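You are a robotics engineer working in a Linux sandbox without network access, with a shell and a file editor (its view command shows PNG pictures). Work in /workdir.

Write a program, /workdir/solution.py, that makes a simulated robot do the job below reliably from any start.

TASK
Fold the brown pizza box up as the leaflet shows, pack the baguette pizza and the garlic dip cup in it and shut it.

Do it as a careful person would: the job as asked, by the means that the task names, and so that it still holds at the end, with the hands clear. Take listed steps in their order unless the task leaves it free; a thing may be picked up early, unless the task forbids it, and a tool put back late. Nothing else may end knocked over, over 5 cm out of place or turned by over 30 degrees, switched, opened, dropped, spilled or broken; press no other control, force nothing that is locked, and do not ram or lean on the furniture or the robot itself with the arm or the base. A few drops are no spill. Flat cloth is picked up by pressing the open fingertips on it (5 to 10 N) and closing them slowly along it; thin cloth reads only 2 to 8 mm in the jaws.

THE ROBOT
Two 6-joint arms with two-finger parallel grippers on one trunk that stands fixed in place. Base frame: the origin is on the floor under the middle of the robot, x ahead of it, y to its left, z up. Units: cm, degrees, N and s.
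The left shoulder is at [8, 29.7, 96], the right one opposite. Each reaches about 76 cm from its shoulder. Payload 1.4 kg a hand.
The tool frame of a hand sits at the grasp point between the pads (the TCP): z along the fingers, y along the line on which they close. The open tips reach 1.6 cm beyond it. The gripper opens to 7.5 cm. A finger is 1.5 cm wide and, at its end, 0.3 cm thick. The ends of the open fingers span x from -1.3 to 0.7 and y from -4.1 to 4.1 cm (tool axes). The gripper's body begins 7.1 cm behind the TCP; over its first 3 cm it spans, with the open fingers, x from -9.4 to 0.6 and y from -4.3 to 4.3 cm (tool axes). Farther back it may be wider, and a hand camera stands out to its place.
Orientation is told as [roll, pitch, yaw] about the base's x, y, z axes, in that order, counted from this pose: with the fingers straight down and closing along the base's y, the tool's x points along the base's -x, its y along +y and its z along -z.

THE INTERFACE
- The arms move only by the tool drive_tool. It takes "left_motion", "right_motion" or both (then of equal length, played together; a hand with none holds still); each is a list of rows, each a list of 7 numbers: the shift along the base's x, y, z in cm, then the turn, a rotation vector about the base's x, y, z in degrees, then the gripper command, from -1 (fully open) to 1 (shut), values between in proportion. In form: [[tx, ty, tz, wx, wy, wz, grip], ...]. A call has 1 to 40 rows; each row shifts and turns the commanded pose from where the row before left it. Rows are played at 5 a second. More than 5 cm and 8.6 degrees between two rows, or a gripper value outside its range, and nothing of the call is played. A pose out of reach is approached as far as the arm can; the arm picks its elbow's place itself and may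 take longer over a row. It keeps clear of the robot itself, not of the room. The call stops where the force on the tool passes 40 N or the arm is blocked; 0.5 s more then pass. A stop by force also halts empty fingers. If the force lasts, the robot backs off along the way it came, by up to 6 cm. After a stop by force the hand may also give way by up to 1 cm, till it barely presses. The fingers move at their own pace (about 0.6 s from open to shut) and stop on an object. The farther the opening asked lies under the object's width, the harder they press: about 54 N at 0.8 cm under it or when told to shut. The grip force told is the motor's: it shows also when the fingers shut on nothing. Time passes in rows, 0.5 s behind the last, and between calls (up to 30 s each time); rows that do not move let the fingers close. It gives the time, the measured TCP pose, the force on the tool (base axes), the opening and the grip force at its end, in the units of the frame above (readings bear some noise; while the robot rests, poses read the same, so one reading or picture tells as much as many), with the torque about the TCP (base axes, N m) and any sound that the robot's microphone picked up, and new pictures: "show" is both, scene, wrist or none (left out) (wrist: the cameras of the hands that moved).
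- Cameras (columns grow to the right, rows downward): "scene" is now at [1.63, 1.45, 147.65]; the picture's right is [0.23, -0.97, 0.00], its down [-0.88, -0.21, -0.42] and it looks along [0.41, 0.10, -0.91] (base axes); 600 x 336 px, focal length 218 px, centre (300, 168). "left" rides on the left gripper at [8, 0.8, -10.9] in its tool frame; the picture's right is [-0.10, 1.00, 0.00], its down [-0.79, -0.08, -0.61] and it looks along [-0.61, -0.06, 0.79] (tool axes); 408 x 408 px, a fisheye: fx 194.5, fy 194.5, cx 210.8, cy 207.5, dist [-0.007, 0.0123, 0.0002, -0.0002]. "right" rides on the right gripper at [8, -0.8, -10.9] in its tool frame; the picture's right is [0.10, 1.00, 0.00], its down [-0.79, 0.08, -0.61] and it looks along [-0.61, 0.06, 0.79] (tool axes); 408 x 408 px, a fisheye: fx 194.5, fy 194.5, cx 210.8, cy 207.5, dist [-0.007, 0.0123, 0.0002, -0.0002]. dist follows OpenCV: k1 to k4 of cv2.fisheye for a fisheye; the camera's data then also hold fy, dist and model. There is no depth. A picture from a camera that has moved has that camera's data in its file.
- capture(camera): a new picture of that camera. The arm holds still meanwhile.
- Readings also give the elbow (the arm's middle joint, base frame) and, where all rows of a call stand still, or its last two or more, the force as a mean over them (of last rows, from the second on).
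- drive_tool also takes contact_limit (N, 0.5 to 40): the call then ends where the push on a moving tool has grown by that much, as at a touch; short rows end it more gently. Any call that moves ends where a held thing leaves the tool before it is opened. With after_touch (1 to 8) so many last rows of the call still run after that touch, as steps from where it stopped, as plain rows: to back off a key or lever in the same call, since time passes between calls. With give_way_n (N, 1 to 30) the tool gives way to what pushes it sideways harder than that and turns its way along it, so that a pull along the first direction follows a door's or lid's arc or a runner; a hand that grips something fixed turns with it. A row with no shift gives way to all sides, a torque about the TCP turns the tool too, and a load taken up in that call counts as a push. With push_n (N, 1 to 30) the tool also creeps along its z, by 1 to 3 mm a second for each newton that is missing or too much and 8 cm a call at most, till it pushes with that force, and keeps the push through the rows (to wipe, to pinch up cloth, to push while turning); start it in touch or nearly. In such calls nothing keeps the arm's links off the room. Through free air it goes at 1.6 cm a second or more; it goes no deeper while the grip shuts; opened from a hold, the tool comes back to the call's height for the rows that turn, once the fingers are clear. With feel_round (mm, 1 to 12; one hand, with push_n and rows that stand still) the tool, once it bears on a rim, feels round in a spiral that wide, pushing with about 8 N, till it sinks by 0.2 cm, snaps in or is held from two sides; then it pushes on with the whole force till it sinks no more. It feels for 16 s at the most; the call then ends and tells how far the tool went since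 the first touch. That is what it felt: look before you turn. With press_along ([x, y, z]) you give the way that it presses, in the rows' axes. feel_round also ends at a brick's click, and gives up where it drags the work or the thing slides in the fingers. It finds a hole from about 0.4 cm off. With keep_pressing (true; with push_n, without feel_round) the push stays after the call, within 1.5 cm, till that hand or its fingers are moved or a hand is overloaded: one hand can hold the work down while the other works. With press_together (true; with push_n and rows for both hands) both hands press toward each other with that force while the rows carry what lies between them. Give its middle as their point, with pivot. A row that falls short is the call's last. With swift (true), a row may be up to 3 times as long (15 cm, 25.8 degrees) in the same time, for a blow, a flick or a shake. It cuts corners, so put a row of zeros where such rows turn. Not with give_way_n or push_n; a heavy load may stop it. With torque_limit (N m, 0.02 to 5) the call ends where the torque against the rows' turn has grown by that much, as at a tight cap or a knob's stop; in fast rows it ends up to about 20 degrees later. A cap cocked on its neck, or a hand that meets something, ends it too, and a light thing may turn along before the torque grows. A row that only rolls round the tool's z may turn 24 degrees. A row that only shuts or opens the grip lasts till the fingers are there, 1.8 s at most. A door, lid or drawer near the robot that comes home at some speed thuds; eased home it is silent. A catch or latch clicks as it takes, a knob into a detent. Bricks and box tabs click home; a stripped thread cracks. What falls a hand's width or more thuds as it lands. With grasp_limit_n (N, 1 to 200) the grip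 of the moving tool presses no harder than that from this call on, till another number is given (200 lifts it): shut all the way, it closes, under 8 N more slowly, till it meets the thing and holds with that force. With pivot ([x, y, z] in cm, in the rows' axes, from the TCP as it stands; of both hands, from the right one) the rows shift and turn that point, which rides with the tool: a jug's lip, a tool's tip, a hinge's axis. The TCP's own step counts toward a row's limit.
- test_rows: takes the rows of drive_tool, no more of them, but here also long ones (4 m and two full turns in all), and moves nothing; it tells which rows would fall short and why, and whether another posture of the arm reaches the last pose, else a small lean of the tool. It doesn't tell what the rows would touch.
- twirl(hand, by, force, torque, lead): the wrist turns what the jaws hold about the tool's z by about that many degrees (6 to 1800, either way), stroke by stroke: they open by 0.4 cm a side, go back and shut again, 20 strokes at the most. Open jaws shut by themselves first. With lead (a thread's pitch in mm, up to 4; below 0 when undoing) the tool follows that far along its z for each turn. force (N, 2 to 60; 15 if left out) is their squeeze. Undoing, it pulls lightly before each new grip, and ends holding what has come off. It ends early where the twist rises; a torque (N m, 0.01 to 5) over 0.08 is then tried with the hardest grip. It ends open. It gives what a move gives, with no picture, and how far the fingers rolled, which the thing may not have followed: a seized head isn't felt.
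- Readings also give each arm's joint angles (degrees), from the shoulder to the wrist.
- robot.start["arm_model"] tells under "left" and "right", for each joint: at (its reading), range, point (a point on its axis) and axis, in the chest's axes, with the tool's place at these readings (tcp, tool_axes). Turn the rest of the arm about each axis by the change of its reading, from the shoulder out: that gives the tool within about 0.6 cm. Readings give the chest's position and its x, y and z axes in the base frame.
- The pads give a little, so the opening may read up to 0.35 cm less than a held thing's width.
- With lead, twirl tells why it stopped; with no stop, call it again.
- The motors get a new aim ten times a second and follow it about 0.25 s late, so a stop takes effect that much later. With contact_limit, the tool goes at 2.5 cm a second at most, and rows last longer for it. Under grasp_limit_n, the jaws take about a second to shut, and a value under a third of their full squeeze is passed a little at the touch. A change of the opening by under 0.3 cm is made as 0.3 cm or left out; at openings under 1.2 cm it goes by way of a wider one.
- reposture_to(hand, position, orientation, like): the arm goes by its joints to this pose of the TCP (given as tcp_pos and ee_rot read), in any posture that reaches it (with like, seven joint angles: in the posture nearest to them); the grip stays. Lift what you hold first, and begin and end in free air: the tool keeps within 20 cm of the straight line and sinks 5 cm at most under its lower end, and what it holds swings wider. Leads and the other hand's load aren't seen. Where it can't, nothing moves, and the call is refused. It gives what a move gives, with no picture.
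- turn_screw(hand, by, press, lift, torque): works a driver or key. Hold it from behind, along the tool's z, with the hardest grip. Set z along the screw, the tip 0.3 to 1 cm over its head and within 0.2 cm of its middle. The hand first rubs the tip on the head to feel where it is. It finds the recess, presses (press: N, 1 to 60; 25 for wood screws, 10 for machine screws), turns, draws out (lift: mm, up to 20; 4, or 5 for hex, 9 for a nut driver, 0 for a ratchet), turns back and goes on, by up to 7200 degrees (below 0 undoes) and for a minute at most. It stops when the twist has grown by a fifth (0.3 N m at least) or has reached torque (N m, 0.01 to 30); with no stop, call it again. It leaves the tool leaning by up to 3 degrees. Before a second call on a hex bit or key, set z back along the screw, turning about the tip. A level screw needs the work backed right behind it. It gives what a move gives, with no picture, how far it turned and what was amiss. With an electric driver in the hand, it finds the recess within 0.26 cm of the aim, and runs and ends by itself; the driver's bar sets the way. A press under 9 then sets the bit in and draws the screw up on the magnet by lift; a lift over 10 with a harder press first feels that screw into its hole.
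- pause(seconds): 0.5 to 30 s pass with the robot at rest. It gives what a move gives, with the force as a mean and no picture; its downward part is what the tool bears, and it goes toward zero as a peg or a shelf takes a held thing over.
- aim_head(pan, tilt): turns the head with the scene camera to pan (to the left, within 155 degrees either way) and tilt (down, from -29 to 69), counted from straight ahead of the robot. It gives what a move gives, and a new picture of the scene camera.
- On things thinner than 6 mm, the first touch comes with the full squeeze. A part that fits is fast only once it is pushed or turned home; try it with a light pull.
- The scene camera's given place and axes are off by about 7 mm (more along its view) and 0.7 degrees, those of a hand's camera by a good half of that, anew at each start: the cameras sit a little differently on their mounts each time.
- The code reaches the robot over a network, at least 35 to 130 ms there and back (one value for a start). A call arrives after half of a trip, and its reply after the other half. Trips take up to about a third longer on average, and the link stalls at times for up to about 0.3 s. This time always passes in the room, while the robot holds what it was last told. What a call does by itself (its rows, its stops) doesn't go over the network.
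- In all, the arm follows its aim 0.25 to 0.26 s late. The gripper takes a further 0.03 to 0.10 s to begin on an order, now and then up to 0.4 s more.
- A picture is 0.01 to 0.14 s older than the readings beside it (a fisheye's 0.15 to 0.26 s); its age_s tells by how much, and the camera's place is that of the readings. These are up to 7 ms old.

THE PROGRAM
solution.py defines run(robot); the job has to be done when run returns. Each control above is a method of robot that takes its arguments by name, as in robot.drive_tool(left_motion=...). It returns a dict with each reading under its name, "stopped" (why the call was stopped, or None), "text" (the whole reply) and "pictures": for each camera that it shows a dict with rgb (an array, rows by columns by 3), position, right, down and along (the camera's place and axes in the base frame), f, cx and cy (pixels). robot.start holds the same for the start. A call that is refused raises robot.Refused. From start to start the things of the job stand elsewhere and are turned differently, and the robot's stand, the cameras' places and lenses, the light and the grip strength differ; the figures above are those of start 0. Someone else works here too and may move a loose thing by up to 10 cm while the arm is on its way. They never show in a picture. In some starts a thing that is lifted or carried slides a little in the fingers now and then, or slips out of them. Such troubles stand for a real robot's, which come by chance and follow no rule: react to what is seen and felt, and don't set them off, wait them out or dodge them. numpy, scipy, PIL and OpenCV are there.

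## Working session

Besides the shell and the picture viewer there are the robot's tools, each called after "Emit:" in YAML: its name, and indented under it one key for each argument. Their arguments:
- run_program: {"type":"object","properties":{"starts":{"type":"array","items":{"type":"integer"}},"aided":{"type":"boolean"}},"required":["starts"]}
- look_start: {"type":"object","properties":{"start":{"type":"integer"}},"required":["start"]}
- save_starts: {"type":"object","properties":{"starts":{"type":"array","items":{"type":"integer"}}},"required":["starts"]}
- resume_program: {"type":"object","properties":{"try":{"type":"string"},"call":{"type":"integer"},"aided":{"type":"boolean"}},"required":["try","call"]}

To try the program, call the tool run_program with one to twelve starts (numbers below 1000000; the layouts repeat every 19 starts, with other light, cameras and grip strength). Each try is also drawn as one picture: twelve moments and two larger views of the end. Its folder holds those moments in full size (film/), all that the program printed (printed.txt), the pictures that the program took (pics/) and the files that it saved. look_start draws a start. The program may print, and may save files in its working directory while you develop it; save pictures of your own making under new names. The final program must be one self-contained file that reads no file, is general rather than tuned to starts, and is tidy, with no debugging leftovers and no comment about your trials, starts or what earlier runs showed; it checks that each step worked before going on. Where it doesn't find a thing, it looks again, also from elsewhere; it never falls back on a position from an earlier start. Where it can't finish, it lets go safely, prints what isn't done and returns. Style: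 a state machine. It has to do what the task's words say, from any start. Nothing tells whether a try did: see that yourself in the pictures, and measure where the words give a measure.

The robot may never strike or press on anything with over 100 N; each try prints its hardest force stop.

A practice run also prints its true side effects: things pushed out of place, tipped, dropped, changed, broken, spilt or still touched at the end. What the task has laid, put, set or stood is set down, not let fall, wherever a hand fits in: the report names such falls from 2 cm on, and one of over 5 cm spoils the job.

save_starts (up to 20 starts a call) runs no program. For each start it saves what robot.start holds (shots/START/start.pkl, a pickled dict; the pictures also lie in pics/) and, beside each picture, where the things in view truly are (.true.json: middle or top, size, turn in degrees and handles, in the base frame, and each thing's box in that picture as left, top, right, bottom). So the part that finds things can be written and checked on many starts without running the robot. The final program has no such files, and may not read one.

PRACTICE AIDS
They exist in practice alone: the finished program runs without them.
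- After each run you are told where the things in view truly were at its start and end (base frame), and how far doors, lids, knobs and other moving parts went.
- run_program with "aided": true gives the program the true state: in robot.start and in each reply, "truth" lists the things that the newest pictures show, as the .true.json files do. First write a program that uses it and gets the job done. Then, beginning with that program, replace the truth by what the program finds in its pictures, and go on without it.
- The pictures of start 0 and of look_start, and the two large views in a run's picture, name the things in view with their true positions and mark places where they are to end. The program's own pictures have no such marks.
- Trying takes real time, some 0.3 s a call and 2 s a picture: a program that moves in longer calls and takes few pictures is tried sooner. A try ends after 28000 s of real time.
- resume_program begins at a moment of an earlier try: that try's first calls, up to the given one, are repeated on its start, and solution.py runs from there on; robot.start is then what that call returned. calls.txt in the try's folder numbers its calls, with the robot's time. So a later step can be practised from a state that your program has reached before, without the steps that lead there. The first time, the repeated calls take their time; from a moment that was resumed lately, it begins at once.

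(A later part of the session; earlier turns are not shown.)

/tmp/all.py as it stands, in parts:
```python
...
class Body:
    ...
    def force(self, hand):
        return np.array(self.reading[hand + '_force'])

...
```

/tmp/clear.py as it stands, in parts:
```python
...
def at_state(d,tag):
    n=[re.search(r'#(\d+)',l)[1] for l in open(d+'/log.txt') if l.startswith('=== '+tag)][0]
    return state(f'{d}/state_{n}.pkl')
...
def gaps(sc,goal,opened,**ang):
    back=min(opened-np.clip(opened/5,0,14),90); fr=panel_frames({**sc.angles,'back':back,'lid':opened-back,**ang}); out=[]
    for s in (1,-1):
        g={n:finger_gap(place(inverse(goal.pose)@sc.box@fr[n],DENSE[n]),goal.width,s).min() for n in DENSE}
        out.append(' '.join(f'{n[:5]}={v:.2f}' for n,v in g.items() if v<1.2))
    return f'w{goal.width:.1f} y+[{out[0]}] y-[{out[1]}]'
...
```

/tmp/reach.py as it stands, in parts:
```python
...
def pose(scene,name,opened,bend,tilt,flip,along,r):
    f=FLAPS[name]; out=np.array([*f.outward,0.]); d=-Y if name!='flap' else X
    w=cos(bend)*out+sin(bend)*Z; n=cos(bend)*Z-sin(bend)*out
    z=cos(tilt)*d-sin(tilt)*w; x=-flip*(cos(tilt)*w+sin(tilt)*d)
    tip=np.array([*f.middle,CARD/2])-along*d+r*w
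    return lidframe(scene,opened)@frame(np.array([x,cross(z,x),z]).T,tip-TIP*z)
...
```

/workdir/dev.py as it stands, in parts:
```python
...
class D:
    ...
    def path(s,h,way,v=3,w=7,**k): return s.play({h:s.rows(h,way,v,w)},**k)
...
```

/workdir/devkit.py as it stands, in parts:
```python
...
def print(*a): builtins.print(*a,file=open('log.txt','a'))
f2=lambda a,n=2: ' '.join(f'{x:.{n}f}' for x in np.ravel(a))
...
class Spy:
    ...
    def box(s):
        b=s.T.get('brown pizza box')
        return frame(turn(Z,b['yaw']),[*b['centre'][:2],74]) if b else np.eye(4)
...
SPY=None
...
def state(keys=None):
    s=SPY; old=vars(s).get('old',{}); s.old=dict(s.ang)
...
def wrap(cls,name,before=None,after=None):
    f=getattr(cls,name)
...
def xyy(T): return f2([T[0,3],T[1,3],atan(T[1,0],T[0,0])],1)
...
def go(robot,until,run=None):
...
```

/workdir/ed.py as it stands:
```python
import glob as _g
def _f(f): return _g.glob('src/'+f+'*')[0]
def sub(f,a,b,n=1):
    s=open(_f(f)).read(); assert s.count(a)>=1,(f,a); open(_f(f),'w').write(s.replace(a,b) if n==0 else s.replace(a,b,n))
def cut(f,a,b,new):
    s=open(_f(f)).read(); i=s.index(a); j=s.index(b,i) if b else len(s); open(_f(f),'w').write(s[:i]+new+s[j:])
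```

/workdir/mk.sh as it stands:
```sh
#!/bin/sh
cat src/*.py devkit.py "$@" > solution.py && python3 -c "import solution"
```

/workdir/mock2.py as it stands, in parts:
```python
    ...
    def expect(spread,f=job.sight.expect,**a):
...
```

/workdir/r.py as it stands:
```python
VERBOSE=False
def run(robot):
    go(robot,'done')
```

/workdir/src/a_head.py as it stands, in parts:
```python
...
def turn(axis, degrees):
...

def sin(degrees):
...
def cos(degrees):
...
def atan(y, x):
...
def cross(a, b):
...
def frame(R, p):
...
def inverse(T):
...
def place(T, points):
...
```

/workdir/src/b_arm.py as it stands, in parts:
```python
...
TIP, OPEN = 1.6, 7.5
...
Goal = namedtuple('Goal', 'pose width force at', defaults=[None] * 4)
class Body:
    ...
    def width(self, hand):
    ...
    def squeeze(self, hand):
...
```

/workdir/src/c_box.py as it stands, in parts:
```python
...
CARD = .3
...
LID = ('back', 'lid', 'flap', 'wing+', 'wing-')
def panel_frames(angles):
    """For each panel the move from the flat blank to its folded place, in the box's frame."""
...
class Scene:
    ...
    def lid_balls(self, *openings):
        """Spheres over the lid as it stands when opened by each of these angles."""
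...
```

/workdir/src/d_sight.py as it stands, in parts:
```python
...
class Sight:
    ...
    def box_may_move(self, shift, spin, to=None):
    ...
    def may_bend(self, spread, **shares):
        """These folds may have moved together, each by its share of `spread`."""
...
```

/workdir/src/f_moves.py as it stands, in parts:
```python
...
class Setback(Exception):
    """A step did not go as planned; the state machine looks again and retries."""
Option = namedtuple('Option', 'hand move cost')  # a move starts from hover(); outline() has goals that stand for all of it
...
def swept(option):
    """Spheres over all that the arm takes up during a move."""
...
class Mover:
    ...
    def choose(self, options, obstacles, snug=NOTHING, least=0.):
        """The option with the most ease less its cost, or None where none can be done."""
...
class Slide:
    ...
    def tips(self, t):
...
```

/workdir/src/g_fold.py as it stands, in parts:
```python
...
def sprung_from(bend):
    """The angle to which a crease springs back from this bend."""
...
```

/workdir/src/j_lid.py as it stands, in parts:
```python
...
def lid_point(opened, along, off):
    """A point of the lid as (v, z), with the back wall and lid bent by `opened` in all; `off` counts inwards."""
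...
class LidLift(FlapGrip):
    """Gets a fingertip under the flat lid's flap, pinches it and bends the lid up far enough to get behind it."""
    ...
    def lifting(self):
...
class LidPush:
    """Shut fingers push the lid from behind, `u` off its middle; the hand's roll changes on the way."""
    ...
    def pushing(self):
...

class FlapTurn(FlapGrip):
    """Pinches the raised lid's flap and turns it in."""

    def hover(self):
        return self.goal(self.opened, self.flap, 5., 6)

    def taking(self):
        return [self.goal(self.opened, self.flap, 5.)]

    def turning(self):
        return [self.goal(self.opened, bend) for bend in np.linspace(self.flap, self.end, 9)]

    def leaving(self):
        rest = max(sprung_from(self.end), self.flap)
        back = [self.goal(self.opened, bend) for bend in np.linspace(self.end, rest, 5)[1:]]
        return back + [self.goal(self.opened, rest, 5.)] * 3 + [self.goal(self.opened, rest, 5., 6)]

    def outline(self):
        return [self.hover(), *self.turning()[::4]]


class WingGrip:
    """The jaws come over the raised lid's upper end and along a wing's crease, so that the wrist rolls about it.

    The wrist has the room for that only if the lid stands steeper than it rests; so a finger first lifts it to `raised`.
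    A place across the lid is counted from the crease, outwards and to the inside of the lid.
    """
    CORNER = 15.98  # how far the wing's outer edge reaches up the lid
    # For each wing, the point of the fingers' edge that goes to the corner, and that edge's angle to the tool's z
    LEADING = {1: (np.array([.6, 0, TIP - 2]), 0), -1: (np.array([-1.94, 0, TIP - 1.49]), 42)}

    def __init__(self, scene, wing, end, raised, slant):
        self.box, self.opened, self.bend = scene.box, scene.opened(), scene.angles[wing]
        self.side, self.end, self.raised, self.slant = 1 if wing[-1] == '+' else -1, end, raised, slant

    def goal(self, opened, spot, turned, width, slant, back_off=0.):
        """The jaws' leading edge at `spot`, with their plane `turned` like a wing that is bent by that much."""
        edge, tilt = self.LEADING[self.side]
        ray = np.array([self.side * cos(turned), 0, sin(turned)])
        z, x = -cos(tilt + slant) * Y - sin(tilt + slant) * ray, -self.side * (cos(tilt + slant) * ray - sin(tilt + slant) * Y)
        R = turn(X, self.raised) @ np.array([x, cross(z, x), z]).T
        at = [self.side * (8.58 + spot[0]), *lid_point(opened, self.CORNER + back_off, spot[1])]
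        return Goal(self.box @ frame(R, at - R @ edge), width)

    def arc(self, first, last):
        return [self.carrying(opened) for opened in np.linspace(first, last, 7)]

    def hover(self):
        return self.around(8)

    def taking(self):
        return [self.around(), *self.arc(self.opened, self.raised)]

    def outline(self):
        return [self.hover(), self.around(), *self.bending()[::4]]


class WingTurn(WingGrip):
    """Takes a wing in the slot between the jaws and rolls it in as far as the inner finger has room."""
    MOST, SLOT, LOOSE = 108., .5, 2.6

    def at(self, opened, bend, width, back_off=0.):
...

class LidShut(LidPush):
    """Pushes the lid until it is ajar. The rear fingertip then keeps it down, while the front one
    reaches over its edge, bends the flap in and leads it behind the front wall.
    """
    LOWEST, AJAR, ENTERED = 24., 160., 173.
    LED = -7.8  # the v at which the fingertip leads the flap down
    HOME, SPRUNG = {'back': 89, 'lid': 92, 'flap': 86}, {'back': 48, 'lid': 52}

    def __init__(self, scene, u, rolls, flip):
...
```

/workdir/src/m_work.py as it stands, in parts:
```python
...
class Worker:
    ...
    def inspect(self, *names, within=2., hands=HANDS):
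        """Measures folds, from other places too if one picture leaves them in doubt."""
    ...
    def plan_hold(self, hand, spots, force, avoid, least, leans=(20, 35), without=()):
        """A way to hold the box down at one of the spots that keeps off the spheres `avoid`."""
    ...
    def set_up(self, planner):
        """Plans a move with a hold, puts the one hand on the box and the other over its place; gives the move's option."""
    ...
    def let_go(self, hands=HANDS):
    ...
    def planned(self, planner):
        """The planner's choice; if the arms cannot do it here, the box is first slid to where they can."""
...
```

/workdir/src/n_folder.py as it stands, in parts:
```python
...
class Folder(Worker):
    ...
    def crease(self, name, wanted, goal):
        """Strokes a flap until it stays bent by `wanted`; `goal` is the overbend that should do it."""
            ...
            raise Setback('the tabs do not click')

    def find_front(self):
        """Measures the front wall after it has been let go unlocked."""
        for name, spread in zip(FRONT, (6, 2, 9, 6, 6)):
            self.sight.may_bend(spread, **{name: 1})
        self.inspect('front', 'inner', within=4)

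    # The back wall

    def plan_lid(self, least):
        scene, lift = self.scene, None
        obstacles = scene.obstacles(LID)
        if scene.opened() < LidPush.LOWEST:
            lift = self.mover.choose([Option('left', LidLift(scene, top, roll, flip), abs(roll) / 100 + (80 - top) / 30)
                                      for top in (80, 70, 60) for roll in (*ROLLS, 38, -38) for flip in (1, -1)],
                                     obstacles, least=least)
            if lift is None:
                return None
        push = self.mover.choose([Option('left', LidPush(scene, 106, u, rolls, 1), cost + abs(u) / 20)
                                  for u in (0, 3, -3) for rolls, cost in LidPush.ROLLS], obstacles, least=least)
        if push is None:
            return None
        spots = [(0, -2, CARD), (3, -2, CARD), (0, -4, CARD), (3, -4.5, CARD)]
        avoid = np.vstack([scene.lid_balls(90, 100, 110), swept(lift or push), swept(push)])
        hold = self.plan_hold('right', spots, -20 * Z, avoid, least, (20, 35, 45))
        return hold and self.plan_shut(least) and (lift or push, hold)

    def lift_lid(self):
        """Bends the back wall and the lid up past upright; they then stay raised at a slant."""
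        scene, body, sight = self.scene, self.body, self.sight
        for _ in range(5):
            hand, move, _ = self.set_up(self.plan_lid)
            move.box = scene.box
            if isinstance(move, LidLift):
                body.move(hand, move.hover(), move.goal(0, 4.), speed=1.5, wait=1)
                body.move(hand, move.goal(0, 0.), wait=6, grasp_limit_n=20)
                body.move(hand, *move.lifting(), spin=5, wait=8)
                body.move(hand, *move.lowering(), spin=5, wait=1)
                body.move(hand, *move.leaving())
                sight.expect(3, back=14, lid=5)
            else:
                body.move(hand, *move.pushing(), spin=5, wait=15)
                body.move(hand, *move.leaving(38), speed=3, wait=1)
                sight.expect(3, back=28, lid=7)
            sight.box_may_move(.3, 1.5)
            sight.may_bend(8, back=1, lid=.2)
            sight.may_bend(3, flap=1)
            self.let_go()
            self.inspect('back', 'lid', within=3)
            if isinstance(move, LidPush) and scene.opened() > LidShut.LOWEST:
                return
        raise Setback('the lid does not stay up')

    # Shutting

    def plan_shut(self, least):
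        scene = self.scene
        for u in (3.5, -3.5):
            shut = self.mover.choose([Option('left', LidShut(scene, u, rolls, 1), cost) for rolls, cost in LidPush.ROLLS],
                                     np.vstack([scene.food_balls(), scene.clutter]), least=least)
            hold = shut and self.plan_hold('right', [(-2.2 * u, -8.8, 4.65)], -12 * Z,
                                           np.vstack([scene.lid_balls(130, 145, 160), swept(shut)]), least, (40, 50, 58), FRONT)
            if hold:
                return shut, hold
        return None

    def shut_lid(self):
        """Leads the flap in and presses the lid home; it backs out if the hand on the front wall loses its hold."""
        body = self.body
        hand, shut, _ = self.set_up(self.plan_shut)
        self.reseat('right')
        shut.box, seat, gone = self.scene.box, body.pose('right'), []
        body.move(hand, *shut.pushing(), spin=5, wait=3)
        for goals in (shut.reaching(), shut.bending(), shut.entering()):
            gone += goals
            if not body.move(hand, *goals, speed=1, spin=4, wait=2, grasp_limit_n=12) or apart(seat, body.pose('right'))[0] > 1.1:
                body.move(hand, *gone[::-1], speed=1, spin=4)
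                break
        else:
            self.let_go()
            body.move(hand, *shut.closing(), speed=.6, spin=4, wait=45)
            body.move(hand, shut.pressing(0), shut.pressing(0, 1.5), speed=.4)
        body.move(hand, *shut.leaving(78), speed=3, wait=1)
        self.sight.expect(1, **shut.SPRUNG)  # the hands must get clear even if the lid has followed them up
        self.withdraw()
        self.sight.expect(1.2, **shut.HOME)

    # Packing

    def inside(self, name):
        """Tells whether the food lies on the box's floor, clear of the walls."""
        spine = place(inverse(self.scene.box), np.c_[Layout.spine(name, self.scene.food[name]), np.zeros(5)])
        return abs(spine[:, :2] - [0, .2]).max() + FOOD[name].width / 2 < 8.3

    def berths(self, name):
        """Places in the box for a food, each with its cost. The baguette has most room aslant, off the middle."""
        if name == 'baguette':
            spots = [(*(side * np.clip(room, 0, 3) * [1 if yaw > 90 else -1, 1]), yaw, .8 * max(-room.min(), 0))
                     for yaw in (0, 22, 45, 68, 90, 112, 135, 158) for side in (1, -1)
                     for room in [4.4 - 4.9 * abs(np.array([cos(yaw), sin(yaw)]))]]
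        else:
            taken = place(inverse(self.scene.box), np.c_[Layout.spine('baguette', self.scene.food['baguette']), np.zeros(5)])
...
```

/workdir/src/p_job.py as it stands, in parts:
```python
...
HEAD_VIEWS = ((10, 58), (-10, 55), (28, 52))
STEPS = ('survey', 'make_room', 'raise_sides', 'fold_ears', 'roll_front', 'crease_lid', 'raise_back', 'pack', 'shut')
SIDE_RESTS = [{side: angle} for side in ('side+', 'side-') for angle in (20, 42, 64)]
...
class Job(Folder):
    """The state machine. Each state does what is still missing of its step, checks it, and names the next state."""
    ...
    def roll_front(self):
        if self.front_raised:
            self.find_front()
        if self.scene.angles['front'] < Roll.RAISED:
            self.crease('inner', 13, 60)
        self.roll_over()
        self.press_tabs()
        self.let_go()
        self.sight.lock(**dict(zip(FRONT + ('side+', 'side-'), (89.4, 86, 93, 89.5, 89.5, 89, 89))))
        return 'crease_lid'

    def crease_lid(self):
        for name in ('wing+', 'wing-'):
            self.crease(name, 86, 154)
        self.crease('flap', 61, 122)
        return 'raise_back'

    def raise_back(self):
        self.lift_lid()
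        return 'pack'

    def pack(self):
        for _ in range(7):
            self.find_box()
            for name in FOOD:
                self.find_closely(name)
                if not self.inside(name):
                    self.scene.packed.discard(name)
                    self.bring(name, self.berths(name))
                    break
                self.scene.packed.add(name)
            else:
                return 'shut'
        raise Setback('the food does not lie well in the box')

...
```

```bash
cd /workdir && python3 - <<'E'
from ed import *
cut('j_','class WingGrip:','class LidShut(','''class WingGrip:
    """The jaws come over the raised lid's upper end and along a wing's crease, so that the wrist rolls about it.

    The wrist may have the room for that only if the lid is steeper than it rests; a finger then lifts it, and it
    stands at the angles `steep` when the bend begins and ends. The fingers' leading edge is `slant` off the crease.
    A spot is counted from the crease, outwards and to the inside of the lid.
    """
    TIPS = 14.  # where the fingertips are along the lid: 2 cm below the wing's corner

    def __init__(self, scene, wing, end, steep, slant):
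        self.box, self.opened, self.bend = scene.box, scene.opened(), scene.angles[wing]
        self.side, self.end, self.steep, self.slant = 1 if wing[-1] == '+' else -1, end, steep, slant
        self.rest = max(sprung_from(end), self.bend)

    def lid_at(self, bend):
        return max(np.interp(bend, [self.bend, self.end], self.steep), self.opened)

    def goal(self, bend, spot, turned, slant, width, lifted_by, back_off):
        """The jaws' plane is `turned` like a wing that is bent so far; their leading edge passes `spot`, DEPTH from the tips."""
        slope = 0 if self.side > 0 else 42  # the fingers' straight edge leads at the far wing, their sloping one at the near
        leading = np.array([.6 * self.side - self.DEPTH * sin(slope), 0, TIP - self.DEPTH * cos(slope)])
        ray, tilt = np.array([self.side * cos(turned), 0, sin(turned)]), slope + slant
        z, x = -cos(tilt) * Y - sin(tilt) * ray, self.side * (sin(tilt) * Y - cos(tilt) * ray)
        R = turn(X, self.lid_at(bend)) @ np.array([x, cross(z, x), z]).T
        opened = self.opened + lifted_by * (self.lid_at(bend) - self.opened)
        at = [self.side * (8.58 + spot[0]), *lid_point(opened, self.TIPS + self.DEPTH + back_off, spot[1])]
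        return Goal(self.box @ frame(R, at - R @ leading), width)

    def hover(self):
        return self.around(self.bend, 9)

    def outline(self):
        return [self.hover(), self.taking()[0], *self.bending()[::2], self.leaving()[-2]]


class WingTurn(WingGrip):
    """Takes a wing between the jaws and rolls it in, as far as the inner finger has room."""
    DEPTH, SLOT, LOOSE = 2., .3, 2.4

    def at(self, bend, width=SLOT, lifted_by=1., back_off=0.):
        slant = np.interp(bend, [50, 100], [self.slant, 5])
        return self.goal(bend, 1.1 * np.array([cos(bend), sin(bend)]), bend, slant, width, lifted_by, back_off)

    def around(self, bend, back_off=0.):
        return self.at(bend, 6., 0, back_off)

    def taking(self):
        return [self.around(self.bend)] + [self.at(self.bend, self.LOOSE, share) for share in (0, 0, 0, .5, 1)]

    def bending(self):
        return [self.at(bend) for bend in np.linspace(self.bend, self.end, 9)]

    def leaving(self):
        back = [self.at(bend) for bend in np.linspace(self.end, self.rest, 5)[1:]]
        lowering = [self.at(self.rest, self.LOOSE, share) for share in (1, .67, .33, 0)]
        return back + lowering + [self.around(self.rest, back_off) for back_off in (0, 0, 0, 9)]


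class WingSqueeze(WingGrip):
    """One finger goes behind the lid and the other over a half-bent wing's edge; the jaws then press the wing over."""
    DEPTH, BEHIND, BARELY = 4.13, np.array([-3.7, -CARD / 2]), 2.7  # BARELY in, the front finger is still beyond the wing

    def across(self, bend):
        """How the jaws are turned, and their width, while they hold the wing at this bend."""
        chord = 3.35 * np.array([cos(bend), sin(bend)]) + [0, CARD / 2] - self.BEHIND
        overlap = .5 - 2.15 * sin(self.slant)
        lean = max(atan(*chord) - np.degrees(np.arcsin(min(overlap / np.linalg.norm(chord), 1))), 0)
        return -lean, chord @ [sin(lean), cos(lean)]

    def at(self, bend, width=OPEN, lifted_by=1., back_off=0., clear=0.):
        turned = self.across(bend)[0]
        spot = self.BEHIND + [0, -clear] + width / 2 * np.array([-sin(turned), cos(turned)])
        return self.goal(bend, spot, turned, self.slant, width, lifted_by, back_off)

    def around(self, bend, back_off=BARELY):
        return self.at(bend, OPEN, 0, back_off, .8)

    def taking(self):
        return [self.around(self.bend), *[self.at(self.bend, OPEN, share, self.BARELY) for share in (.5, 1)], self.at(self.bend)]

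    def bending(self):
        goals = [self.at(bend, self.across(bend)[1]) for bend in np.linspace(self.bend, self.end, 9)]
        return [goal._replace(width=goal.width - .3) for goal in goals]

    def leaving(self):
        back = [self.at(bend, self.across(bend)[1] + .5) for bend in np.linspace(self.end, self.rest, 5)[1:]]
        lowering = [self.at(self.rest, OPEN, share, self.BARELY) for share in (1, .5)]
        return back + [self.at(self.rest)] * 2 + lowering + [self.around(self.rest), self.around(self.rest, 9)]


''')
sub('n_',"""Option('left', LidLift(scene, top, roll, flip), abs(roll) / 100 + (80 - top) / 30)""","""Option('left', LidLift(scene, top, roll, flip), abs(roll) / 100 + (80 - top) / 30)""")
cut('n_','    # The back wall\n','    # Shutting\n','''    # The back wall

    def with_floor_held(self, option, avoid, least):
        """A move of the left hand on the lid, with a hold of the right one on the tray's floor."""
        spots = [(0, -2, CARD), (3, -2, CARD), (0, -4, CARD), (3, -4.5, CARD)]
        hold = option and self.plan_hold('right', spots, -20 * Z, np.vstack([avoid, swept(option)]), least, (20, 35, 45))
        return hold and (option, hold)

    def plan_lid(self, least):
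        scene = self.scene
        obstacles = scene.obstacles(LID)
        push = self.mover.choose([Option('left', LidPush(scene, 106, u, rolls, 1), cost + abs(u) / 20)
                                  for u in (0, 3, -3) for rolls, cost in LidPush.ROLLS], obstacles, least=least)
        move = push
        if push and scene.opened() < LidPush.LOWEST:
            move = self.mover.choose([Option('left', LidLift(scene, top, roll, flip), abs(roll) / 100 + (80 - top) / 30)
                                      for top in (80, 70, 60) for roll in ROLLS for flip in (1, -1)], obstacles, least=least)
        return move and self.with_floor_held(move, np.vstack([scene.lid_balls(90, 100, 110), swept(push)]), least)

    def lift_lid(self):
        """Bends the back wall and the lid up past upright; they then stay raised at a slant."""
        scene, body, sight = self.scene, self.body, self.sight
        for attempt in range(5):
            if scene.opened() < LidPush.LOWEST:
                self.crease('flap', 9 + 3 * attempt, 33 + 6 * attempt)  # only so that a fingertip gets under it
            hand, move, _ = self.set_up(self.plan_lid)
            move.box = scene.box
            if isinstance(move, LidLift):
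                body.move(hand, move.hover(), move.taking()[0])
                if body.move(hand, *move.taking()[1:], speed=.5, wait=1):
                    body.move(hand, Goal(width=0.), wait=6, grasp_limit_n=20)
                    body.move(hand, *move.lifting(), spin=5, wait=8)
                    body.move(hand, *move.lowering(), spin=5, wait=1)
                body.move(hand, *move.leaving())
                sight.expect(3, back=14, lid=5)
            else:
                body.move(hand, *move.pushing(), spin=5, wait=15)
                body.move(hand, *move.leaving(38), speed=3, wait=1)
                sight.expect(3, back=28, lid=7)
            sight.box_may_move(.3, 1.5)
            sight.may_bend(8, back=1, lid=.2)
            sight.may_bend(3, flap=1)
            self.let_go()
            self.inspect('back', 'lid', within=3)
            if isinstance(move, LidPush) and scene.opened() > LidShut.LOWEST:
                return
        raise Setback('the lid does not stay up')

    # The wings and the flap

    def plan_fold(self, name, goal, least):
        scene = self.scene
        if name == 'flap':
            moves = [(FlapTurn(scene, goal, roll, flip), abs(roll) / 100) for roll in (*ROLLS, 38, -38) for flip in (1, -1)]
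        elif scene.angles[name] < 38:
            moves = [(WingTurn(scene, name, end, (first, last), slant), (105 - end) / 40 + first / 80 + abs(last - 60) / 200 - slant / 200)
                     for end in (105, 95, 85) for first in (40, 50, 60) for last in (50, 60, 70, 80) for slant in (-8, -18)]
        else:
            moves = [(WingSqueeze(scene, name, goal, (steep, steep), slant), steep / 80 - slant / 100)
                     for steep in (40, 50, 60, 70) for slant in (0, -9, -18)]
        option = self.mover.choose([Option('left', move, cost) for move, cost in moves], scene.obstacles(LID), least=least)
        return self.with_floor_held(option, scene.lid_balls(60, 80), least)

    def fold_in(self, name, wanted, goal):
        """Bends a wing or the flap of the raised lid until it stays bent by `wanted`; `goal` is the overbend that should do it."""
        scene, body, sight = self.scene, self.body, self.sight
        for _ in range(6):
            self.inspect(name, 'back', 'lid')
            before = scene.angles[name]
            if before >= wanted:
                return
            hand, move, _ = self.set_up(lambda least: self.plan_fold(name, goal, least))
            move.box = scene.box
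            if body.move(hand, move.hover(), *move.taking(), speed=1.2, spin=4, wait=2):
                body.move(hand, move.bending()[0], wait=4, grasp_limit_n=30)
                body.move(hand, *move.bending()[1:], speed=1, spin=4, wait=25 if move.end > 135 else 3, grasp_limit_n=30)
            body.move(hand, *move.leaving(), speed=1.5, spin=5, wait=1)
            sight.box_may_move(.3, 1.5)
            sight.may_bend(4, back=1, lid=.2)
            sight.expect(max((move.rest - before) / 2, 5), **{name: before + .8 * (move.rest - before)})
            self.let_go()
            self.inspect(name, 'back', 'lid')
            if move.end >= goal and scene.angles[name] > min(before + 2, wanted - 8):
                goal = min(goal + (wanted + 2 - scene.angles[name]) / .58, 168)
        raise Setback('the %s does not stay bent' % name)

''')
cut('j_','class FlapTurn(','class WingGrip:','''class FlapTurn(FlapGrip):
    """Pinches the raised lid's flap and turns it in."""

    def __init__(self, scene, end, roll, flip):
        super().__init__(scene, end, roll, flip)
        self.rest = max(sprung_from(end), self.flap)

    def hover(self):
        return self.goal(self.opened, self.flap, 5., 6)

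    def taking(self):
        return [self.goal(self.opened, self.flap, 5.)]

    def bending(self):
        return [self.goal(self.opened, bend) for bend in np.linspace(self.flap, self.end, 9)]

    def leaving(self):
        back = [self.goal(self.opened, bend) for bend in np.linspace(self.end, self.rest, 5)[1:]]
        return back + [self.goal(self.opened, self.rest, 5., back_off) for back_off in (0, 0, 0, 6)]

    def outline(self):
        return [self.hover(), *self.bending()[::4]]


''')
sub('p_',"'roll_front', 'crease_lid', 'raise_back', 'pack'","'roll_front', 'raise_back', 'fold_lid', 'pack'")
cut('p_',"        return 'crease_lid'","    def pack(self):","""        return 'raise_back'

    def raise_back(self):
        self.lift_lid()
        return 'fold_lid'

    def fold_lid(self):
        for name in ('wing+', 'wing-'):
            self.fold_in(name, 84, 154)
        self.fold_in('flap', 60, 122)
        self.planned(self.plan_shut)  # the box is best moved while it is empty
        return 'pack'

""")
E
cat > /tmp/clear2.py <<'E'
import sys; sys.path.insert(0,'/tmp')
from clear import *
job=at_state('runs/088_start89','pack'); sc=job.scene; sc.angles.update({'wing+':0,'wing-':0,'flap':12,'back':32,'lid':8})
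for wing,st1,st2 in (('wing+',(40,80),(40,40)),('wing-',(50,60),(60,60))):
    sc.angles[wing]=0
    m=WingTurn(sc,wing,105,st1,-18); print(wing,'TURN')
    for b in (4,0): print(' around',b,gaps(sc,m.around(0,b),40))
    print(' carry',gaps(sc,m.at(0,m.LOOSE,0),40))
    for b in (0,30,60,90,105): print(' bend',b,gaps(sc,m.at(b),m.lid_at(b),**{wing:b}))
    print(' lower',gaps(sc,m.at(m.rest,m.LOOSE,0),40,**{wing:55}))
    for b in (0,4,8): print(' out',b,gaps(sc,m.around(m.rest,b),40,**{wing:55}))
    sc.angles[wing]=55
    m=WingSqueeze(sc,wing,152,st2,-18); print(wing,'SQUEEZE')
    for b in (6,4,2.7): print(' around',b,gaps(sc,m.around(55,b),40))
    for s in (.5,1): print(' carry',s,gaps(sc,m.at(55,OPEN,s,2.7),40+s*(st2[0]-40)))
    print(' in',gaps(sc,m.at(55),st2[0]))
    for b in (55,75,90,120,140,152): print(' bend',b,f'{m.across(b)[0]:.0f}',gaps(sc,m.at(b,m.across(b)[1]),st2[0],**{wing:b}))
    for b in (2.7,5): print(' out',b,gaps(sc,m.around(m.rest,b),40,**{wing:85}))
    sc.angles[wing]=85
E
python3 /tmp/clear2.py; cat mock2.py
```

```text
wing+ TURN
 around 4 w6.0 y+[] y-[]
 around 0 w6.0 y+[] y-[]
 carry w2.4 y+[lid=1.05 flap=1.05 wing+=1.05] y-[lid=1.05 flap=0.85 wing+=1.05]
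 bend 0 w0.3 y+[lid=0.24 flap=0.84 wing+=0.00] y-[lid=0.24 flap=0.84 wing+=-0.00]
 bend 30 w0.3 y+[lid=0.24 flap=0.65 wing+=0.00] y-[lid=0.24 flap=0.37 wing+=-0.00]
 bend 60 w0.3 y+[lid=0.43 flap=0.66 wing+=0.00] y-[lid=0.43 flap=0.04 wing+=-0.00]
 bend 90 w0.3 y+[lid=0.93 flap=0.85 wing+=-0.00] y-[lid=0.93 flap=0.29 wing+=0.00]
 bend 105 w0.3 y+[lid=0.58 flap=0.83 wing+=-0.00] y-[lid=0.48 flap=0.08 wing+=0.00]
 lower w2.4 y+[lid=0.97 wing+=0.83] y-[lid=0.86 wing+=0.50]
 out 0 w6.0 y+[] y-[]
 out 4 w6.0 y+[] y-[]
 out 8 w6.0 y+[] y-[]
wing+ SQUEEZE
 around 6 w7.5 y+[] y-[]
 around 4 w7.5 y+[flap=1.13] y-[]
 around 2.7 w7.5 y+[lid=0.99 flap=0.90] y-[wing+=0.72]
 carry 0.5 w7.5 y+[lid=0.47 flap=0.35] y-[wing+=1.16]
 carry 1 w7.5 y+[lid=0.47 flap=0.35] y-[wing+=1.16]
 in w7.5 y+[lid=-0.01 flap=-0.12] y-[wing+=1.16]
 bend 55 -51 w6.3 y+[lid=-0.01 flap=-0.12] y-[wing+=-0.06]
 bend 75 -41 w5.7 y+[lid=-0.02 flap=-0.04] y-[wing+=-0.04]
 bend 90 -32 w5.1 y+[lid=-0.03 flap=-0.02] y-[wing+=-0.02]
 bend 120 -14 w3.6 y+[lid=-0.02 flap=-0.02 wing+=0.92] y-[wing+=-0.00]
 bend 140 0 w2.5 y+[lid=0.00 flap=0.00 wing+=0.00] y-[wing+=-0.00]
 bend 152 0 w1.9 y+[lid=-0.00 flap=-0.00 wing+=-0.00] y-[flap=0.88 wing+=0.00]
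 out 2.7 w7.5 y+[lid=0.92 flap=0.89] y-[]
 out 5 w7.5 y+[flap=1.19] y-[]
wing- TURN
 around 4 w6.0 y+[] y-[]
 around 0 w6.0 y+[] y-[]
 carry w2.4 y+[lid=0.68 flap=0.85 wing-=0.82] y-[lid=1.00 wing-=0.50]
 bend 0 w0.3 y+[lid=0.24 flap=0.84 wing-=-0.00] y-[lid=0.24 flap=0.84 wing-=0.00]
 bend 30 w0.3 y+[lid=0.24 flap=0.64 wing-=0.00] y-[lid=0.24 flap=0.32 wing-=-0.00]
 bend 60 w0.3 y+[lid=0.43 flap=0.68 wing-=0.00] y-[lid=0.43 flap=-0.08 wing-=-0.00]
 bend 90 w0.3 y+[lid=0.93 flap=0.84 wing-=0.00] y-[lid=0.93 flap=0.29 wing-=-0.00]
 bend 105 w0.3 y+[lid=0.60 flap=0.82 wing-=-0.00] y-[lid=0.51 flap=0.13 wing-=0.00]
 lower w2.4 y+[lid=0.84 wing-=0.87] y-[lid=0.97 flap=1.04 wing-=0.53]
 out 0 w6.0 y+[] y-[]
 out 4 w6.0 y+[] y-[]
 out 8 w6.0 y+[] y-[]
wing- SQUEEZE
 around 6 w7.5 y+[] y-[]
 around 4 w7.5 y+[] y-[]
 around 2.7 w7.5 y+[flap=0.88] y-[wing-=1.15]
 carry 0.5 w7.5 y+[lid=0.87 flap=0.34] y-[wing-=0.78]
 carry 1 w7.5 y+[lid=0.44 flap=0.35] y-[wing-=1.16]
 in w7.5 y+[lid=-0.02 flap=-0.12] y-[wing-=1.16]
 bend 55 -51 w6.3 y+[lid=-0.02 flap=-0.12] y-[wing-=-0.06]
 bend 75 -41 w5.7 y+[lid=-0.01 flap=-0.04] y-[wing-=-0.04]
 bend 90 -32 w5.1 y+[lid=-0.00 flap=-0.02] y-[wing-=-0.02]
 bend 120 -14 w3.6 y+[lid=-0.01 flap=-0.02 wing-=0.92] y-[wing-=-0.00]
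 bend 140 0 w2.5 y+[lid=0.00 flap=0.00 wing-=0.00] y-[wing-=-0.00]
 bend 152 0 w1.9 y+[lid=0.00 flap=0.00 wing-=0.00] y-[flap=0.88 wing-=-0.00]
 out 2.7 w7.5 y+[flap=0.95] y-[wing-=1.02]
 out 5 w7.5 y+[] y-[]
def patch_mock(job,m,out):
    def expect(spread,f=job.sight.expect,**a):
        if len(a)==1 and list(a)[0][1:4]=='ear': a={k:80 for k in a}; f(1,**{'side'+list(a)[0][-1]:80})
        f(spread,**a)
    job.sight.expect=expect
    Stroke.gain=lambda s: (6 if s.end<100 and s.bend>70 else max(.6*(s.end-11)-s.bend,0))/.8
    Roll.turned=lambda s,t,w: setattr(s,'o',getattr(s,'o',38)+22) or s.o
    def hold(option,f=job.hold):
        try: return f(option)
        except Setback as e:
            if 'slipped' in str(e): return True
            raise
    job.hold=hold
```

```bash
cd /workdir && cat > x.py <<'E'
VERBOSE=False
Job.crease_lid=lambda s:'raise_back'
RUNS=[('088_start82',314),('088_start83',328),('088_start84',327),('088_start85',309),('088_start86',349),('088_start87',346),('088_start89',288),('088_start90',293),('088_start91',413),('088_start92',361),('088_start96',343),('088_start97',312)]
def _lid_tell(b,r,h,*a,**k):
    if JOB.step in('raise_back','fold_lid') and JOB.holding and h=='left' and b.pose('left')[2,3]<106:
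        A={**JOB.scene.angles,**SPY.ang}; L=SPY.box()@panel_frames(A)['lid']; T=inverse(L)@b.pose(h)
        print('   L',re.sub('[a-z+-]+=','',state('back lid flap wing+ wing-')),'tip',f2(place(T,[0,0,TIP]),1),'z',f2(T[:3,2],1),'y',f2(T[:3,1],1),'w',b.width(h),b.squeeze(h),'F',f2(b.force(h),0))
wrap(Body,'_play',None,_lid_tell)
def _plan(s,r,*a):
    if r: m=r[0].move; print('PLAN',type(m).__name__,xyy(s.scene.box),{k:(np.round(v,0).tolist()) for k,v in vars(m).items() if k in('end','steep','slant','roll','flip','opened','bend','flap')})
wrap(Folder,'with_floor_held',None,_plan)
E
cat x.py > r.py; cat >> r.py <<'E'
def run(robot):
    go(robot,'pack',RUNS)
E
./mk.sh r.py && ./M done | cut -c1-250
```

```text
0: edge 24.0 -17.5 | slide>40 15 2 | bag 42 -3 174 (273)>56 -7 -150 | roll -5 -15 | slide>41 13 2 | slide>41 11 2 | slide>42 9 -2 | bag 56 -7 -150 (16)>41 10 -140 | cup 61 14 0 (1)>46 5 -5 [351 calls 1328s cpu 30s]
2: edge 19.5 -18.5 | slide>40 15 2 | bag 30 -2 141 (2)>28 -10 120 | slide>40 17 2 | roll -5 -15 | slide>40 13 6 | slide>43 17 -2 | slide>43 11 -2 | bag 28 -10 120 (16)>44 12 136 | cup 58 -12 0 (1)>39 7 1 [359 calls 1391s cpu 53s]
4: edge 24.0 -12.5 | slide>40 15 2 | bag 40 -2 18 (13)>56 -9 0 | slide>40 19 -2 | slide>39 21 6 | roll -5 -15 | slide>40 15 6 | bag 56 -9 0 (16)>39 16 48 | cup 59 -0 0 (1)>44 11 3 [347 calls 1306s cpu 29s]
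6: edge 25.0 -17.0 | slide>40 17 2 | bag 37 -10 50 (3)>54 -6 60 | slide>41 19 -2 | roll -5 -15 | slide>41 15 2 | slide>43 17 -2 | slide>43 13 2 | bag 54 -6 60 (16)>42 14 50 | cup 61 -10 0 (1)>48 10 5 [359 calls 1411s cpu 33s]
8: edge 24.0 -31.0 | slide>40 15 2 | slide>40 13 2 | roll -5 -15 | slide>44 11 10 | slide>45 11 2 | bag 55 -25 12 (16)>44 12 44 | cup 60 -8 0 (1)>49 7 29 [346 calls 1364s cpu 37s]
10: edge 20.0 -25.0 | slide>40 15 2 | slide>41 17 6 | roll -5 -22 | slide>42 17 -2 | slide>42 13 2 | bag 29 -17 166 (16)>41 12 -40 | cup 46 -22 0 (1)>46 18 5 [344 calls 1341s cpu 29s]
12: edge 35.0 -16.5 | slide>45 15 2 | bag 47 -7 20 (40)>61 -8 30 | roll -5 -22 | slide>47 13 10 | bag 61 -8 30 (16)>46 14 58 | cup 66 3 0 (1)>52 10 -17 [340 calls 1358s cpu 21s]
14: edge 29.5 -26.5 | slide>40 17 2 | slide>40 15 -2 | slide>41 17 -2 | roll -5 -15 | slide>43 7 6 | slide>45 9 2 | bag 43 -18 150 (16)>45 7 157 | cup 60 -13 0 (3)>49 14 -1 [347 calls 1338s cpu 35s]
16: edge 20.0 -17.0 | slide>40 15 2 | cup 53 -1 0 (29)>30 -11 0 | bag 49 -10 20 (179)>56 -8 30 | slide>40 13 2 | roll -5 -15 | bag 56 -8 30 (16)>39 14 50 | cup 30 -11 0 (1)>45 10 5 [343 calls 1268s cpu 21s]
18: edge 34.5 -22.5 | slide>44 17 2 | slide>46 17 2 | slide>46 17 -2 | roll -5 -22 | slide>45 11 -2 | slide>44 9 2 | bag 60 -16 26 (16)>43 10 48 | cup 42 -15 0 (1)>49 5 3 [348 calls 1353s cpu 26s]
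1: edge 31.5 -21.0 | slide>41 15 2 | bag 42 -14 46 (100)>42 -18 0 | slide>43 15 6 | roll -5 -22 | slide>43 11 6 | slide>44 7 2 | bag 42 -18 0 (16)>43 8 44 | cup 69 -14 0 (1)>48 3 29 [345 calls 1285s cpu 27s]
3: edge 20.0 -22.5 | slide>40 17 2 | roll -5 -15 | slide>42 19 -2 | slide>42 13 2 | bag 30 -16 4 (16)>41 14 50 | cup 62 -15 0 (1)>47 10 5 [339 calls 1334s cpu 31s]
5: edge 30.5 -18.0 | slide>40 15 2 | bag 44 -9 141 (18)>56 -13 180 | slide>42 17 2 | roll -5 -15 | slide>41 13 2 | bag 56 -13 180 (16)>40 14 -130 | cup 65 -6 0 (1)>46 10 35 [345 calls 1314s cpu 24s]
7: edge 19.0 -16.5 | slide>40 17 2 | bag 38 -2 4 (107)>28 -8 -60 | slide>40 19 2 | roll -5 -15 | slide>41 15 6 | slide>42 17 -2 | slide>42 13 2 | bag 28 -8 -60 (16)>43 14 -40 | cup 39 -14 0 (1)>38 9 5 [359 calls 1412s cpu 39s]
9: edge 24.0 -22.0 | slide>40 15 2 | bag 39 -13 162 (58)>38 -17 180 | roll -5 -15 | slide>40 11 6 | slide>42 5 -2 | bag 38 -17 180 (16)>41 5 130 | cup 61 -10 0 (1)>46 9 -5 [344 calls 1280s cpu 43s]
11: edge 24.0 -22.5 | slide>40 15 2 | bag 39 -14 106 (360)>38 -18 180 | roll -5 -15 | slide>43 15 -2 | slide>43 13 2 | bag 38 -18 180 (16)>42 14 -130 | cup 64 -0 0 (1)>48 10 35 [345 calls 1328s cpu 34s]
13: edge 31.0 -22.5 | slide>41 15 2 | bag 40 -16 110 (72)>42 -18 180 | slide>42 17 6 | roll -5 -22 | slide>45 17 2 | slide>44 13 2 | bag 42 -18 180 (16)>43 14 -130 | cup 64 -11 0 (1)>49 10 35 [349 calls 1333s cpu 28s]
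15: edge 23.0 -17.0 | slide>39 15 2 | bag 29 -8 39 (21)>56 -12 0 | cup 46 -5 0 (18)>28 -10 0 | slide>37 15 2 | slide>38 19 10 | roll -5 -15 | slide>40 13 10 | slide>42 11 -2 | bag 56 -12 0 (16)>41 12 40 | cup 28 -10 0 (1)>46 7 -5 [366 calls 1385s cpu
17: edge 23.0 -23.0 | slide>40 15 2 | bag 34 -10 176 (74)>34 -18 180 | slide>38 15 2 | slide>37 13 2 | slide>37 13 6 | slide>38 17 6 | slide>39 15 6 | roll -3 -22 | slide>41 17 -6 | slide>40 13 -2 | bag 34 -18 180 (16)>40 11 -157 | cup 60 -12 0 (3)>3
```

Emit:
resume_program:
  try: "088_start89"
  call: 288
  aided: true

```text
start 89: the program ran to its end; ended at 1379 s after 234 calls; force stops 0; side effects: none; picture: runs/092_start89/film.png
truly, at the start (base frame, cm): brown pizza box middle [43.5, 12.5, 74.1], turned 3.0 degrees; baguette pizza middle [39.5, -15.5, 75.3], turned 109.0 degrees; brown pizza box inside top [43.5, 12.6, 74.3], turned 3.0 degrees; garlic dip cup middle [62.0, -10.5, 75.4], turned 31.0 degrees; brown pizza box left side middle [32.3, 11.9, 74.1], turned to 0.0 degrees (shut 90.0, open 0.0); brown pizza box left back ear middle [31.7, 23.5, 74.1], turned to 0.0 degrees (shut 90.0, open 0.0); brown pizza box back wall middle [42.9, 24.2, 74.1], turned to -0.0 degrees (shut 90.0, open 0.0); brown pizza box left front ear middle [32.9, 0.0, 74.1], turned to -0.0 degrees (shut 90.0, open 0.0); brown pizza box inner wall middle [44.4, -4.2, 74.1], turned to 0.0 degrees (shut 90.0, open 0.0); brown pizza box wall top middle [44.2, -1.7, 74.1], turned to 0.0 degrees (shut 90.0, open 0.0); brown pizza box front wall middle [44.1, 0.7, 74.1], turned to -0.0 degrees (shut 90.0, open 0.0); brown pizza box left lid wing middle [32.1, 35.1, 74.1], turned to 0.0 degrees (shut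 90.0, open 0.0); brown pizza box right side middle [54.7, 13.0, 74.1], turned to 0.0 degrees (shut 90.0, open 0.0); brown pizza box lid middle [42.3, 35.4, 74.1], turned to 0.0 degrees (shut 90.0, open 0.0); brown pizza box right back ear middle [54.1, 24.7, 74.1], turned to 0.0 degrees (shut 90.0, open 0.0); brown pizza box right front ear middle [55.3, 1.1, 74.1], turned to -0.0 degrees (shut 90.0, open 0.0)
truly, at the end (base frame, cm): brown pizza box middle [39.4, 11.9, 74.1], turned 2.0 degrees; baguette pizza middle [39.4, -17.7, 75.3], turned 180.0 degrees; brown pizza box inside top [39.4, 12.1, 74.3], turned 2.0 degrees; garlic dip cup middle [62.0, -10.5, 75.4], turned 31.0 degrees; brown pizza box wall top middle [39.7, 2.7, 78.5], turned to 79.4 degrees (shut 90.0, open 0.0); brown pizza box inner wall middle [39.7, 3.1, 76.5], turned to 99.5 degrees (shut 90.0, open 0.0); brown pizza box front wall middle [39.7, 2.4, 76.3], turned to 89.4 degrees (shut 90.0, open 0.0); brown pizza box right side middle [48.5, 12.2, 76.3], turned to 88.5 degrees (shut 90.0, open 0.0); brown pizza box left side middle [30.3, 11.6, 76.3], turned to 88.6 degrees (shut 90.0, open 0.0); brown pizza box lid flap middle [38.5, 37.4, 90.9], turned to 62.7 degrees (shut 90.0, open 0.0); brown pizza box right back ear middle [45.8, 21.3, 76.4], turned to 91.7 degrees (shut 90.0, open 0.0); brown pizza box left back ear middle [32.4, 21.2, 76.3], turned to 83.9 degrees (shut 90.0, open 0.0); brown pizza box back wall middle [39.0, 23.3, 75.3], turned to 32.7 degrees (shut 90.0, open 0.0); brown pizza box lid middle [38.7, 31.5, 82.9], turned to 12.0 degrees (shut 90.0, open 0.0); brown pizza box left lid wing middle [30.4, 30.3, 84.2], turned to 99.1 degrees (shut 90.0, open 0.0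); brown pizza box right lid wing middle [47.1, 30.9, 84.2], turned to 97.4 degrees (shut 90.0, open 0.0)
truly, parts that move: brown pizza box left side turns from 90 (shut) to 0 (open) degrees: 0 at the start, 0 to 149.9 on the way, 88.6 at the end; brown pizza box left back ear turns from 90 (shut) to 0 (open) degrees: 0 at the start, -41.3 to 152.2 on the way, 83.9 at the end; brown pizza box back wall turns from 90 (shut) to 0 (open) degrees: -0 at the start, -0 to 79.6 on the way, 32.7 at the end; brown pizza box left front ear turns from 90 (shut) to 0 (open) degrees: -0 at the start, -41.4 to 152.3 on the way, 89.5 at the end; brown pizza box inner wall turns from 90 (shut) to 0 (open) degrees: 0 at the start, 0 to 109.5 on the way, 99.5 at the end; brown pizza box wall top turns from 90 (shut) to 0 (open) degrees: 0 at the start, 0 to 97.2 on the way, 79.4 at the end; brown pizza box front wall turns from 90 (shut) to 0 (open) degrees: -0 at the start, -0.1 to 90.9 on the way, 89.4 at the end; brown pizza box left lid wing turns from 90 (shut) to 0 (open) degrees: 0 at the start, -0.1 to 172 on the way, 99.1 at the end
```

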